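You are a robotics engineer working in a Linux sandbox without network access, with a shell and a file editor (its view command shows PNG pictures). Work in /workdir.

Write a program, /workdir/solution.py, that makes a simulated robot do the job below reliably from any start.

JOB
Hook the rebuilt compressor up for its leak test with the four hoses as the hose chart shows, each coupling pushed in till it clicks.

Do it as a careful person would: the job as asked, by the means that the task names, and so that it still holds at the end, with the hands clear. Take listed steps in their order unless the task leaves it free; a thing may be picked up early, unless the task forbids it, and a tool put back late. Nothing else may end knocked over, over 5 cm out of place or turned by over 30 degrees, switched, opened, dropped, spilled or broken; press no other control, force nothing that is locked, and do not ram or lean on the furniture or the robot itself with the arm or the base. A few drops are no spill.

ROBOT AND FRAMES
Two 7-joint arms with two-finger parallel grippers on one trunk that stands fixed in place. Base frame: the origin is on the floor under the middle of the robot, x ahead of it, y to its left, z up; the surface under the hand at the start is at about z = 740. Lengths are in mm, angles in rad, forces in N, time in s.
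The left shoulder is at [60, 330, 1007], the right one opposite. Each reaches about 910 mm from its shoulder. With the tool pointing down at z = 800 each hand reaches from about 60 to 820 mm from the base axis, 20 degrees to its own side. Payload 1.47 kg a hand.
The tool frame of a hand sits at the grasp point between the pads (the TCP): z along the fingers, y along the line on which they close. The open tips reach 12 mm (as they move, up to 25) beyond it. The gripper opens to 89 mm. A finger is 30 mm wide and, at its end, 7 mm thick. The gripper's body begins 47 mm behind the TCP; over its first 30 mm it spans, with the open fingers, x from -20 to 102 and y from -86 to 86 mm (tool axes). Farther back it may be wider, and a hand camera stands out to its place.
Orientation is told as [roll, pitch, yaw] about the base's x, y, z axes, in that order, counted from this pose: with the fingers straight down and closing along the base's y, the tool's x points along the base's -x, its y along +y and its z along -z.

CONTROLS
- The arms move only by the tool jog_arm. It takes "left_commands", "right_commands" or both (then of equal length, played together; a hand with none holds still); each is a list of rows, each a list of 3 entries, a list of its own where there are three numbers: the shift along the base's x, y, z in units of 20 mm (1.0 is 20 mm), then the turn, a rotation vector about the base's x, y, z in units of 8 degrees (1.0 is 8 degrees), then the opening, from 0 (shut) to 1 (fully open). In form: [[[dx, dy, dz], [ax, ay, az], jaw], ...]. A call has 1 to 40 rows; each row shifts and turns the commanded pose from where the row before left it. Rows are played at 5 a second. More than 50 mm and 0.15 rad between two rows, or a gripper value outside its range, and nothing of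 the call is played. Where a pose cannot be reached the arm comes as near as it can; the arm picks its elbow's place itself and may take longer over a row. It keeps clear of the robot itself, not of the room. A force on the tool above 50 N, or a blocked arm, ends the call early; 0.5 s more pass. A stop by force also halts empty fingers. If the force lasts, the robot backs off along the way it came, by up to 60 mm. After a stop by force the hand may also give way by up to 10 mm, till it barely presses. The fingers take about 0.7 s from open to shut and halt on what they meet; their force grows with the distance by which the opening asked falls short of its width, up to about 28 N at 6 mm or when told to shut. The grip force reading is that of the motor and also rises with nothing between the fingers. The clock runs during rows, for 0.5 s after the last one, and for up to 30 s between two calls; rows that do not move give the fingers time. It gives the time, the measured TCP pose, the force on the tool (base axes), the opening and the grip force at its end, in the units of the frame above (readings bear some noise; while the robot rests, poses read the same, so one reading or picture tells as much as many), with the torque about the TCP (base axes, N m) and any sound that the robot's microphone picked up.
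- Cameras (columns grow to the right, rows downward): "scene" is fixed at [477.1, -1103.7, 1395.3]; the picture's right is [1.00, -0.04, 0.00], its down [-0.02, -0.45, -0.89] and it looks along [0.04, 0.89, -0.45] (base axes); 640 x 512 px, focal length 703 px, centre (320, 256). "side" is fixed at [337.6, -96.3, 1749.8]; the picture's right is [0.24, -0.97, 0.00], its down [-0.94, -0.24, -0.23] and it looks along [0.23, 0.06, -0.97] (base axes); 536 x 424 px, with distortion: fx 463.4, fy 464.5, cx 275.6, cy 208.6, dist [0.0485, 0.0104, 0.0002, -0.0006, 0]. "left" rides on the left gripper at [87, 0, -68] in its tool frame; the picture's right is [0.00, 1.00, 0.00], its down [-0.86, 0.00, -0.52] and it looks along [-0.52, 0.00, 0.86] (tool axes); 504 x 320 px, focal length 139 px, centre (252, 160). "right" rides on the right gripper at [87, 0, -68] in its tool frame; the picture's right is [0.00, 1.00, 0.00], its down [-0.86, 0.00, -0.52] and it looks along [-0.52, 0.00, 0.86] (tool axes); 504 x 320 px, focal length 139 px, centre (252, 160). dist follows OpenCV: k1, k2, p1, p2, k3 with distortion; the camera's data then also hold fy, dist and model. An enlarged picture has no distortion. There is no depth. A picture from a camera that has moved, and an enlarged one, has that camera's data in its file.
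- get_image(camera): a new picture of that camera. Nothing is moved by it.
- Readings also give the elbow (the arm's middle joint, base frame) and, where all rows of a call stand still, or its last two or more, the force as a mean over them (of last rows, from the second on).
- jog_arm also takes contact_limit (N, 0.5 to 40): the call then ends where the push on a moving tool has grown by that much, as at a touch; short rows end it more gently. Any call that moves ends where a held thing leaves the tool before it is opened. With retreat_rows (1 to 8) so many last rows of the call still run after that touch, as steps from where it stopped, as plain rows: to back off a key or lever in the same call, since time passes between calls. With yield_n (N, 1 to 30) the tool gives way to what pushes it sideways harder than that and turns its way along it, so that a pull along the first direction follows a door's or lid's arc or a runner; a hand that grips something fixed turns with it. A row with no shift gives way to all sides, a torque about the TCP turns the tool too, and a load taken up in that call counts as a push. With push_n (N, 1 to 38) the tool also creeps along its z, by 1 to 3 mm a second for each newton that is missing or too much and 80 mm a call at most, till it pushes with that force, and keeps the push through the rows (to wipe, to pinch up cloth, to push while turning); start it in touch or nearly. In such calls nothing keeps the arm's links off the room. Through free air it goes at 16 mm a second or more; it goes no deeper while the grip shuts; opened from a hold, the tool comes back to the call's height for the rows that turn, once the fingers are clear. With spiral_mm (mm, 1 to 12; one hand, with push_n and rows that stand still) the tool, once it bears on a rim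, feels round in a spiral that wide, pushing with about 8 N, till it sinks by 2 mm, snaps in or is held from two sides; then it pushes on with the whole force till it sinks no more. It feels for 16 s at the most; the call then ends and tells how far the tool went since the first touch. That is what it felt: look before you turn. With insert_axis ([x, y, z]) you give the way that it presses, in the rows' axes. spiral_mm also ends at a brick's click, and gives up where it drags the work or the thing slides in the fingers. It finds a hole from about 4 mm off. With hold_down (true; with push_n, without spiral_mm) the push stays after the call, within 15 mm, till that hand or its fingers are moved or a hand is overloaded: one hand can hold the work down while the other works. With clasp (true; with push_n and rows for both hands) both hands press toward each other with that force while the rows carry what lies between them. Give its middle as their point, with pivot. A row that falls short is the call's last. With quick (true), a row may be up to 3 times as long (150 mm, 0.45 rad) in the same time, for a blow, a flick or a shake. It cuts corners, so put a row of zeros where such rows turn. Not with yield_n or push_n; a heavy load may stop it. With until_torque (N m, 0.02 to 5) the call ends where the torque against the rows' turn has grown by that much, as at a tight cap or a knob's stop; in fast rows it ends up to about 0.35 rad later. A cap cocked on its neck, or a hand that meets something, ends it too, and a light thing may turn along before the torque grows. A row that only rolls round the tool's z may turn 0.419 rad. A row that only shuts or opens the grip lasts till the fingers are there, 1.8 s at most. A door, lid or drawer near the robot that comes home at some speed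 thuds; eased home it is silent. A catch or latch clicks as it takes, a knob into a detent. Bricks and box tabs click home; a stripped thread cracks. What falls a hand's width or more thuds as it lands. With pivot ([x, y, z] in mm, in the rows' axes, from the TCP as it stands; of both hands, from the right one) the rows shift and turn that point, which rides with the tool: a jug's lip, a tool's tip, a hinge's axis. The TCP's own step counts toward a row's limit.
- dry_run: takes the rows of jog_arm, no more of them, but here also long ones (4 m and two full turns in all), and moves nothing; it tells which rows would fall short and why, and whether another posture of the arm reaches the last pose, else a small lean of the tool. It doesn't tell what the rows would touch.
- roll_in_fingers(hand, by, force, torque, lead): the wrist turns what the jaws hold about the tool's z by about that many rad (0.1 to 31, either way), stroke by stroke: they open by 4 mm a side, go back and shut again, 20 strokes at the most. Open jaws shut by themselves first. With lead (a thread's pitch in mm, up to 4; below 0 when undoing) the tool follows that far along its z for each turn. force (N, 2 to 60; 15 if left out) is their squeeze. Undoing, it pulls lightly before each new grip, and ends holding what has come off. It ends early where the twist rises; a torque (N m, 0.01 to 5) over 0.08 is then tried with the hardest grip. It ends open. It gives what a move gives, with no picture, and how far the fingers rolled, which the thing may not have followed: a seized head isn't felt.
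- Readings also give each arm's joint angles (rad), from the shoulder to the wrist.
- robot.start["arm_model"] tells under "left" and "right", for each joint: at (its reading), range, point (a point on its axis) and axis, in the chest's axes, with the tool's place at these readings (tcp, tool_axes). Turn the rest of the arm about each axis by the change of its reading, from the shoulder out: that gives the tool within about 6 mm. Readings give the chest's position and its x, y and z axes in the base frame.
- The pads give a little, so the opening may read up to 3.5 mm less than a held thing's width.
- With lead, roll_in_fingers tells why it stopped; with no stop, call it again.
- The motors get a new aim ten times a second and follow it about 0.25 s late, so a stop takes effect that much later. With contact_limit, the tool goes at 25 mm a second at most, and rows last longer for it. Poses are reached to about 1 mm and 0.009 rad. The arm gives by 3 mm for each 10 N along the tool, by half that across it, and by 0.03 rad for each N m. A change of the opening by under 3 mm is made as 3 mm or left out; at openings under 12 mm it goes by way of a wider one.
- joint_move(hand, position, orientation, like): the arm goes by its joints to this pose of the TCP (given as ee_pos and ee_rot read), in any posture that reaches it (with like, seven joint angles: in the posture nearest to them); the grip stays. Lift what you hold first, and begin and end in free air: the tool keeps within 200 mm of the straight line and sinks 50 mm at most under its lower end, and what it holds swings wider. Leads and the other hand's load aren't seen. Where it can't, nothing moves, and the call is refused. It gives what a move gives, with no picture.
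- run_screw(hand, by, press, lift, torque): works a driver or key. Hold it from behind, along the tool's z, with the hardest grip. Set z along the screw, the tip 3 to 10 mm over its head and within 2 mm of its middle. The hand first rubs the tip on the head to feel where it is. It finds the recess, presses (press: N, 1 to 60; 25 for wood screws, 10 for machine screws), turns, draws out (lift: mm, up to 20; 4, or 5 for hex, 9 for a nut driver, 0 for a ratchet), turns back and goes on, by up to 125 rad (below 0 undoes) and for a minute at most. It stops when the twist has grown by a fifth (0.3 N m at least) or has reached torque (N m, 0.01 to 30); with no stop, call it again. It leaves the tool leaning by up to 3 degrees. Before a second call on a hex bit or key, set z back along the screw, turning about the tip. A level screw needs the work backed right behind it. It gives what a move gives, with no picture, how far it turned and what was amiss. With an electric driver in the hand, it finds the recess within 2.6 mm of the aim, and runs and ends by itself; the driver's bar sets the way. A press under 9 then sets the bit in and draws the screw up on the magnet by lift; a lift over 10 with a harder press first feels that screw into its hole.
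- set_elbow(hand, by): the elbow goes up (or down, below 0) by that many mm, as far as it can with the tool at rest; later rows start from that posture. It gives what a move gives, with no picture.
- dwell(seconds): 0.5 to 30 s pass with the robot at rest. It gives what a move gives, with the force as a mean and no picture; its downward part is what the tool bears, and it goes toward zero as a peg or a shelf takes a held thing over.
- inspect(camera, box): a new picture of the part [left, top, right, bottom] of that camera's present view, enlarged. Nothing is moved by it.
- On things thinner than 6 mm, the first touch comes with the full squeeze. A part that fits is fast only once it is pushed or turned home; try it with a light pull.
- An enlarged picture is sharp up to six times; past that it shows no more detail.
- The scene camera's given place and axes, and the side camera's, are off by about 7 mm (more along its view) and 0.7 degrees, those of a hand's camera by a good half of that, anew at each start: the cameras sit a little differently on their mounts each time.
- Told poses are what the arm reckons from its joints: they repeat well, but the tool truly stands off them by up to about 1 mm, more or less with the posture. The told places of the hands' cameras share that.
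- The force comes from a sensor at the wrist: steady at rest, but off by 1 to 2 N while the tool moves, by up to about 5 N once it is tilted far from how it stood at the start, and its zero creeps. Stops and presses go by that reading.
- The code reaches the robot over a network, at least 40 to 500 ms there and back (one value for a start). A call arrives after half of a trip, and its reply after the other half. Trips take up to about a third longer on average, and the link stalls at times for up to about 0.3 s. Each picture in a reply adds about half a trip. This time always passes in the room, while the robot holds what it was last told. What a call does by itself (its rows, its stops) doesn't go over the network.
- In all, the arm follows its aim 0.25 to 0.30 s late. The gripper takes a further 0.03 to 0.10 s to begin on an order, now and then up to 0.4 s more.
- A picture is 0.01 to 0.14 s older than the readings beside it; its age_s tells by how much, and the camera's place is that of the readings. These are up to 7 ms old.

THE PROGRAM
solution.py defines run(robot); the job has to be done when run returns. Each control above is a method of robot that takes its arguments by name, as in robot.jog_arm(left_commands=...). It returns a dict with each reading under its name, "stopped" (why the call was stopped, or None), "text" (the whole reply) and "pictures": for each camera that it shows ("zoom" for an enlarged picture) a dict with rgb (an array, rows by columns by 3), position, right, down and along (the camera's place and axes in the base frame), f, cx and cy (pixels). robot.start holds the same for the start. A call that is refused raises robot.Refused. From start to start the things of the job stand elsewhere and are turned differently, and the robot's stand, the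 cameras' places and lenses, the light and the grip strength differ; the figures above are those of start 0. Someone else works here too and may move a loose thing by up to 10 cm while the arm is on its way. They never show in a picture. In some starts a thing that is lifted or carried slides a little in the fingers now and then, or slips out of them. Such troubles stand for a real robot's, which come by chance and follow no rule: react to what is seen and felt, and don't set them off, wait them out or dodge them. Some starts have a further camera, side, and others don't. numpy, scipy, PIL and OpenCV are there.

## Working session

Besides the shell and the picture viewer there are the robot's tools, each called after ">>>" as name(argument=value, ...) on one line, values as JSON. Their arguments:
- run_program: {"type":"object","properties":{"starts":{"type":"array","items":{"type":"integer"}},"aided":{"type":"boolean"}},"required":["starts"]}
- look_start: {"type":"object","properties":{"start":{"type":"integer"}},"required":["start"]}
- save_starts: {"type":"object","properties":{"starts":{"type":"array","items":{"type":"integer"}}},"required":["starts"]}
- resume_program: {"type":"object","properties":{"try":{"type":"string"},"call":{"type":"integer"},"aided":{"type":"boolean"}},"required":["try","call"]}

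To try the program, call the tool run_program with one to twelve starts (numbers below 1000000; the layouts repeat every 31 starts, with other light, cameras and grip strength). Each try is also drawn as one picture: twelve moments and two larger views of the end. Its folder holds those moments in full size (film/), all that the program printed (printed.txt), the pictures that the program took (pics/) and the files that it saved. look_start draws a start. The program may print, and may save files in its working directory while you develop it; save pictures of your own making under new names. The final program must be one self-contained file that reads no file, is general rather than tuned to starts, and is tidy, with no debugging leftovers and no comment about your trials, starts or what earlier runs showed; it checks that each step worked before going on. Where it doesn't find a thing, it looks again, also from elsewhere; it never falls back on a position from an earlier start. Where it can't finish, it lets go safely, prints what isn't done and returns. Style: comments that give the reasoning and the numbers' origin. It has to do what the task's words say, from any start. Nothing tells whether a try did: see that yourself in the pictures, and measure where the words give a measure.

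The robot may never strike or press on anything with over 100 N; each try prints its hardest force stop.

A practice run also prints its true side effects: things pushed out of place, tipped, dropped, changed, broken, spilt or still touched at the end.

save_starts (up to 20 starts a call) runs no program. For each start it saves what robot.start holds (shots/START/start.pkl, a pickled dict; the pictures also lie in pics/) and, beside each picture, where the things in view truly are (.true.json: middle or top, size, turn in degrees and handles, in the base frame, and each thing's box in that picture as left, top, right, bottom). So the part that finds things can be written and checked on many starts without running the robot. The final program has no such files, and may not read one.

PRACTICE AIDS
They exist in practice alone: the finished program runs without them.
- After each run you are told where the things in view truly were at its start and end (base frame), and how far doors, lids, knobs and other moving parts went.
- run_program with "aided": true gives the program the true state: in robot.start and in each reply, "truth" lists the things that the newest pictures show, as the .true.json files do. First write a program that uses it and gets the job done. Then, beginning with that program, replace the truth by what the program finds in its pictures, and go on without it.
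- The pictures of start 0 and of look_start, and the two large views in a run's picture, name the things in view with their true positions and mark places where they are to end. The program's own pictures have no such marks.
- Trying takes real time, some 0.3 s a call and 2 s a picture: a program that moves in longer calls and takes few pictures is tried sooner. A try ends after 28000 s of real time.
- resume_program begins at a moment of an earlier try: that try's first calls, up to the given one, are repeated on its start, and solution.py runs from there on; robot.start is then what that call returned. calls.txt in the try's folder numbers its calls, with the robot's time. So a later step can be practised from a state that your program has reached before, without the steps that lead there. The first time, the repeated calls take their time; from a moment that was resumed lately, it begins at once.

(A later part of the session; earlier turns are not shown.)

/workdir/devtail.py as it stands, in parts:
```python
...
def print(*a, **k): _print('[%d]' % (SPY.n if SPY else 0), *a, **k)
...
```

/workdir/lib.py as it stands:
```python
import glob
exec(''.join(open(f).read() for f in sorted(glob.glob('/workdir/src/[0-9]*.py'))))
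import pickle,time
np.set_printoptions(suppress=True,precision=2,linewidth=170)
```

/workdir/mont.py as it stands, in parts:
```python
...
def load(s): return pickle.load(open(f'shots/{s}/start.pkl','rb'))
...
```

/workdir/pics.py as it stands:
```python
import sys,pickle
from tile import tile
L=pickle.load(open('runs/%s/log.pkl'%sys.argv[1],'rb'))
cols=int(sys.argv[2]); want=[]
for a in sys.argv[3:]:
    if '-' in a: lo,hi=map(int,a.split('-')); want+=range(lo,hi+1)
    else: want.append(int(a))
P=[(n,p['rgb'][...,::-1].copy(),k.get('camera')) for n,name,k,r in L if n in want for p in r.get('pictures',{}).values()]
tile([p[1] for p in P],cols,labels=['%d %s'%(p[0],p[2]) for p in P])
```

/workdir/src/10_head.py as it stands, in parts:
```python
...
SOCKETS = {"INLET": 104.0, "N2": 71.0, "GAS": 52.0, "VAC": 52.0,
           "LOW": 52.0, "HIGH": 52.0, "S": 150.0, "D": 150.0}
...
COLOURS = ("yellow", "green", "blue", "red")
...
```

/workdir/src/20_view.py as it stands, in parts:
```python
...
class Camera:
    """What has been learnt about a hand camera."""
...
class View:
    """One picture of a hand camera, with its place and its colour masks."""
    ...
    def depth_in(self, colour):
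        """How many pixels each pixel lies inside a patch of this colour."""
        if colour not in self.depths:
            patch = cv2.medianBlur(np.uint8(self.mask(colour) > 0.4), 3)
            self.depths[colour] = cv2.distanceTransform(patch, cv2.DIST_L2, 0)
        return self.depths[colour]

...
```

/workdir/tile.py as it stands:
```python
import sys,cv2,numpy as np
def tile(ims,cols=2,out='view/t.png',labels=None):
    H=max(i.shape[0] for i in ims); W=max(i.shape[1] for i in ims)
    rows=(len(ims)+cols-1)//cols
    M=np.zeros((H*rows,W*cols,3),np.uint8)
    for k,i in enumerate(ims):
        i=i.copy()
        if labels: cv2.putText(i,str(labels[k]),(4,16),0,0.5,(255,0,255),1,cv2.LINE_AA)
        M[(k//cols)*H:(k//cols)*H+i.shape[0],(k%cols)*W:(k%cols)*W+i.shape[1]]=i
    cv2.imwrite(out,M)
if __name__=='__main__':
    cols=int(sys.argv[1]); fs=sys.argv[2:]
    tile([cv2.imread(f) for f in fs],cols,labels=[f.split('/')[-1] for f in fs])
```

View /workdir/runs/014_start29/film.png

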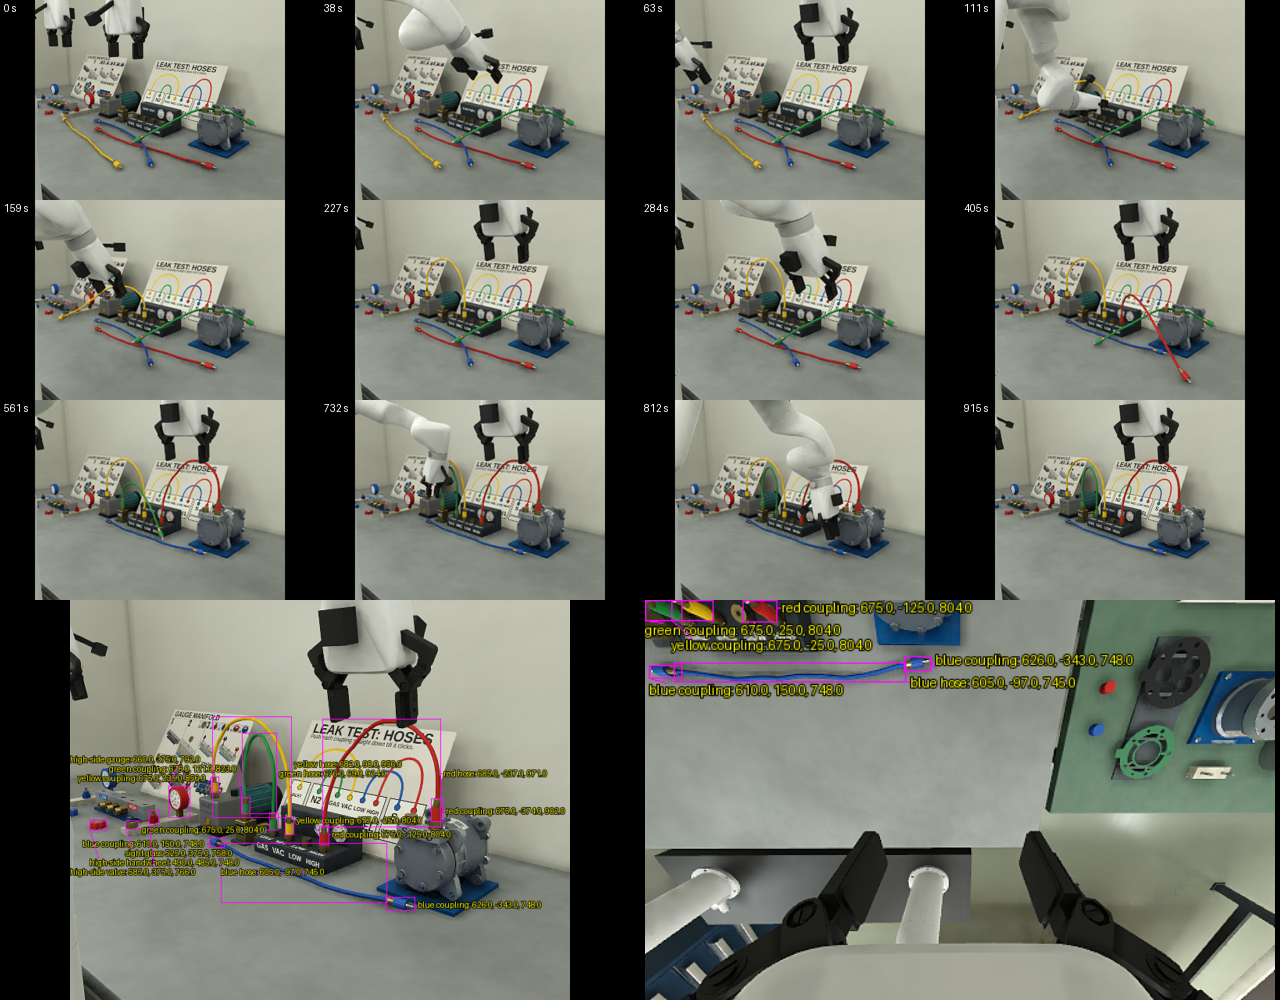

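```bash
cd /workdir && python3 pics.py 014_start29 2 142-163 189-192 && grep -A8 "^\[15[0-9]\] loose" runs/014_start29/printed.txt | cut -c1-400 | head -12
```

```text
[155] loose [('green', [535.0, -136.0, 761.0], [-0.6, 0.6, -0.5]), ('blue', [459.0, -274.0, 747.0], [-0.5, -0.8, -0.1]), ('blue', [581.0, 190.0, 749.0], [-0.1, 1.0, 0.0]), ('red', [563.0, -419.0, 749.0], [0.1, -1.0, -0.0]), ('red', [518.0, 92.0, 747.0], [0.1, 1.0, -0.0])]
[155]    green N2  53 [10, 13, 15]
[155]    red D under 102 [7, 9]
[155]    red HIGH under 87 [8, 10]
[155]    blue S under 102 [6, 8]
[155]    blue LOW under 88 [11, 13]
[163] pick right N2 63 Grip(approach=array([ 0.79,  0.6 , -0.15]), lean=np.float64(0.6108652381980153), gap=22.0) [-0.2   0.01  0.15] [-0.58  0.63 -0.52] [0.07 0.17]
[165]    #165 jog_arm ["stopped in row 5 (right hand): the force on the tool changed by as much as was asked; the commanded pose now lies on the row's line, as far along as t"]
[165] width 21.8 [0.5 1.2 4.1] [ 1.   -7.14  4.81]
```

View /workdir/view/t.png

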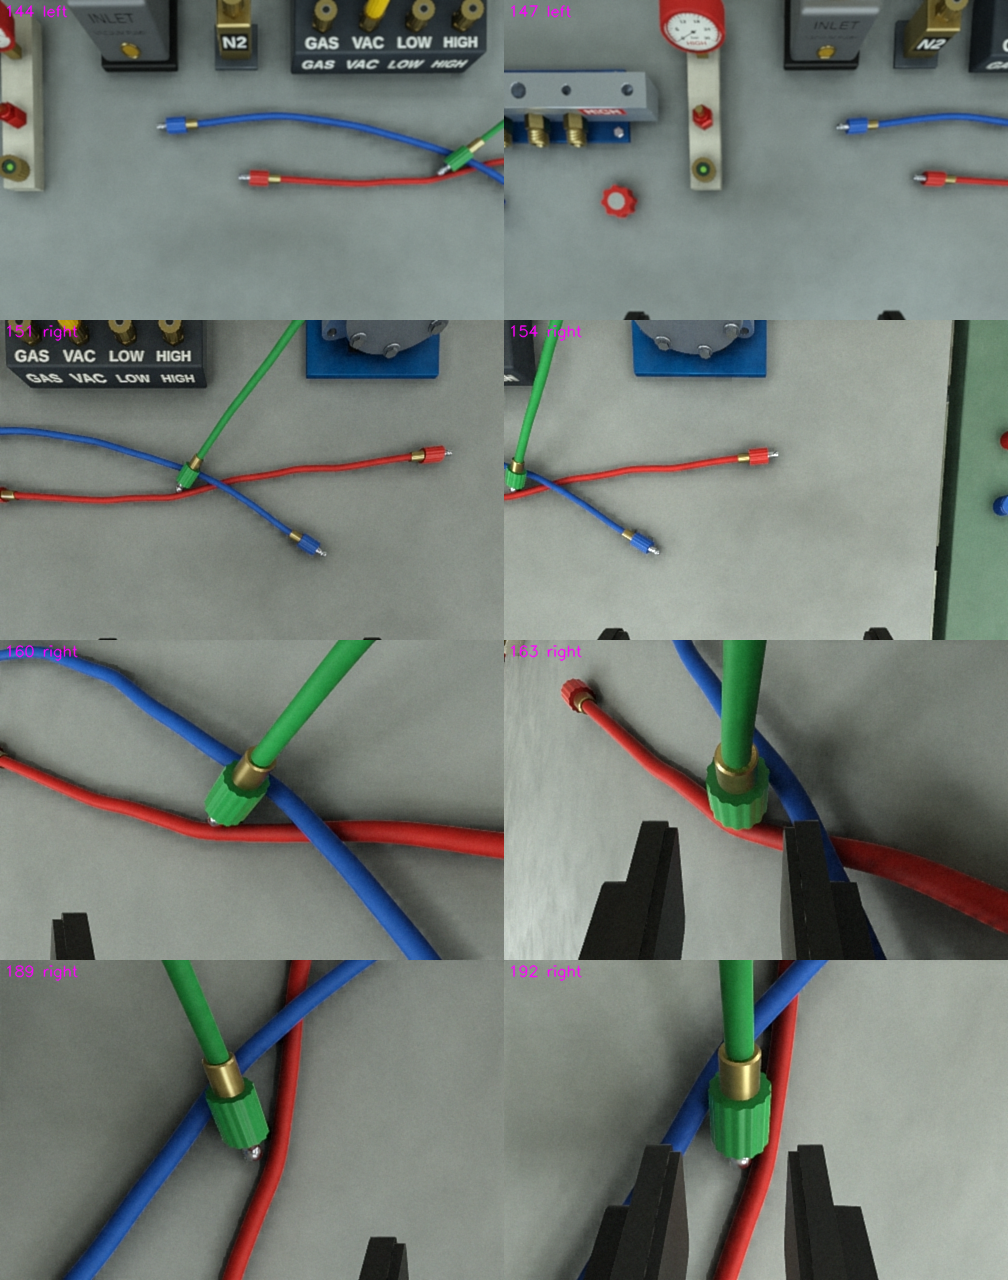

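```bash
cd /workdir && cp -r src src_v1 && cat > src/35_chart.py <<'E'

# ---------------------------------------------------------------- the chart

def read_chart(view):
    """The sockets that each colour joins, or {} if the picture does not tell.

    The chart draws a hose as an arch between two dots.  The eight dots stand
    in a row, in the order of the sockets, and are twice as thick as the arches.
    """
    dots = []
    for colour in COLOURS:
        depth = view.depth_in(colour)
        peaks, count = ndimage.label((depth == ndimage.maximum_filter(depth, 21)) & (depth > 2))
        for row, column in ndimage.center_of_mass(peaks > 0, peaks, range(1, count + 1)):
            dots.append((column, row, depth[int(round(row)), int(round(column))], colour))
    readings = []
    for a, b in itertools.combinations(sorted(dots), 2):
        if b[0] - a[0] < view.size[0] / 4:
            continue
        row = []
        for dot in sorted(dots):
            off = dot[1] - np.interp(dot[0], [a[0], b[0]], [a[1], b[1]], np.inf, np.inf)
            twin = row and dot[0] - row[-1][0] < 3 * a[2]
            if abs(off) < a[2] and 0.65 < dot[2] / a[2] < 1.55 and not twin:
                row.append(dot)
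        colours = [dot[3] for dot in row]
        if sorted(colours) == sorted(2 * COLOURS):
            readings.append((min(dot[2] for dot in row), colours))
    if not readings:
        return {}
    _, colours = max(readings)
    return {colour: [name for name, seen in zip(SOCKETS, colours) if seen == colour] for colour in COLOURS}
E
cat > t_chart.py <<'E'
from lib import *
for run in ('014_start0','014_start1','014_start7','014_start29'):
    L=pickle.load(open('runs/%s/log.pkl'%run,'rb'))
    cams={'left':Camera(),'right':Camera()}
    V=[View(p,cams[k['camera']]) for n,name,k,r in L if n<47 for p in r.get('pictures',{}).values()]
    for i,v in enumerate(V):
        t=time.time(); c=read_chart(v)
        if c or i in(6,13): print(run,i,c,'%.2f'%(time.time()-t))
E
python3 t_chart.py
```

```text
014_start0 6 {'yellow': ['INLET', 'VAC'], 'green': ['N2', 'GAS'], 'blue': ['LOW', 'S'], 'red': ['HIGH', 'D']} 0.33
014_start0 13 {'yellow': ['INLET', 'VAC'], 'green': ['N2', 'GAS'], 'blue': ['LOW', 'S'], 'red': ['HIGH', 'D']} 0.06
014_start1 6 {'yellow': ['INLET', 'VAC'], 'green': ['N2', 'GAS'], 'blue': ['LOW', 'S'], 'red': ['HIGH', 'D']} 0.20
014_start1 13 {'yellow': ['INLET', 'VAC'], 'green': ['N2', 'GAS'], 'blue': ['LOW', 'S'], 'red': ['HIGH', 'D']} 0.14
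014_start7 6 {'yellow': ['INLET', 'VAC'], 'green': ['N2', 'GAS'], 'blue': ['LOW', 'S'], 'red': ['HIGH', 'D']} 0.24
014_start7 13 {'yellow': ['INLET', 'VAC'], 'green': ['N2', 'GAS'], 'blue': ['LOW', 'S'], 'red': ['HIGH', 'D']} 0.41
014_start29 6 {'yellow': ['INLET', 'VAC'], 'green': ['N2', 'GAS'], 'blue': ['LOW', 'S'], 'red': ['HIGH', 'D']} 0.08
014_start29 13 {'yellow': ['INLET', 'VAC'], 'green': ['N2', 'GAS'], 'blue': ['LOW', 'S'], 'red': ['HIGH', 'D']} 0.16
```

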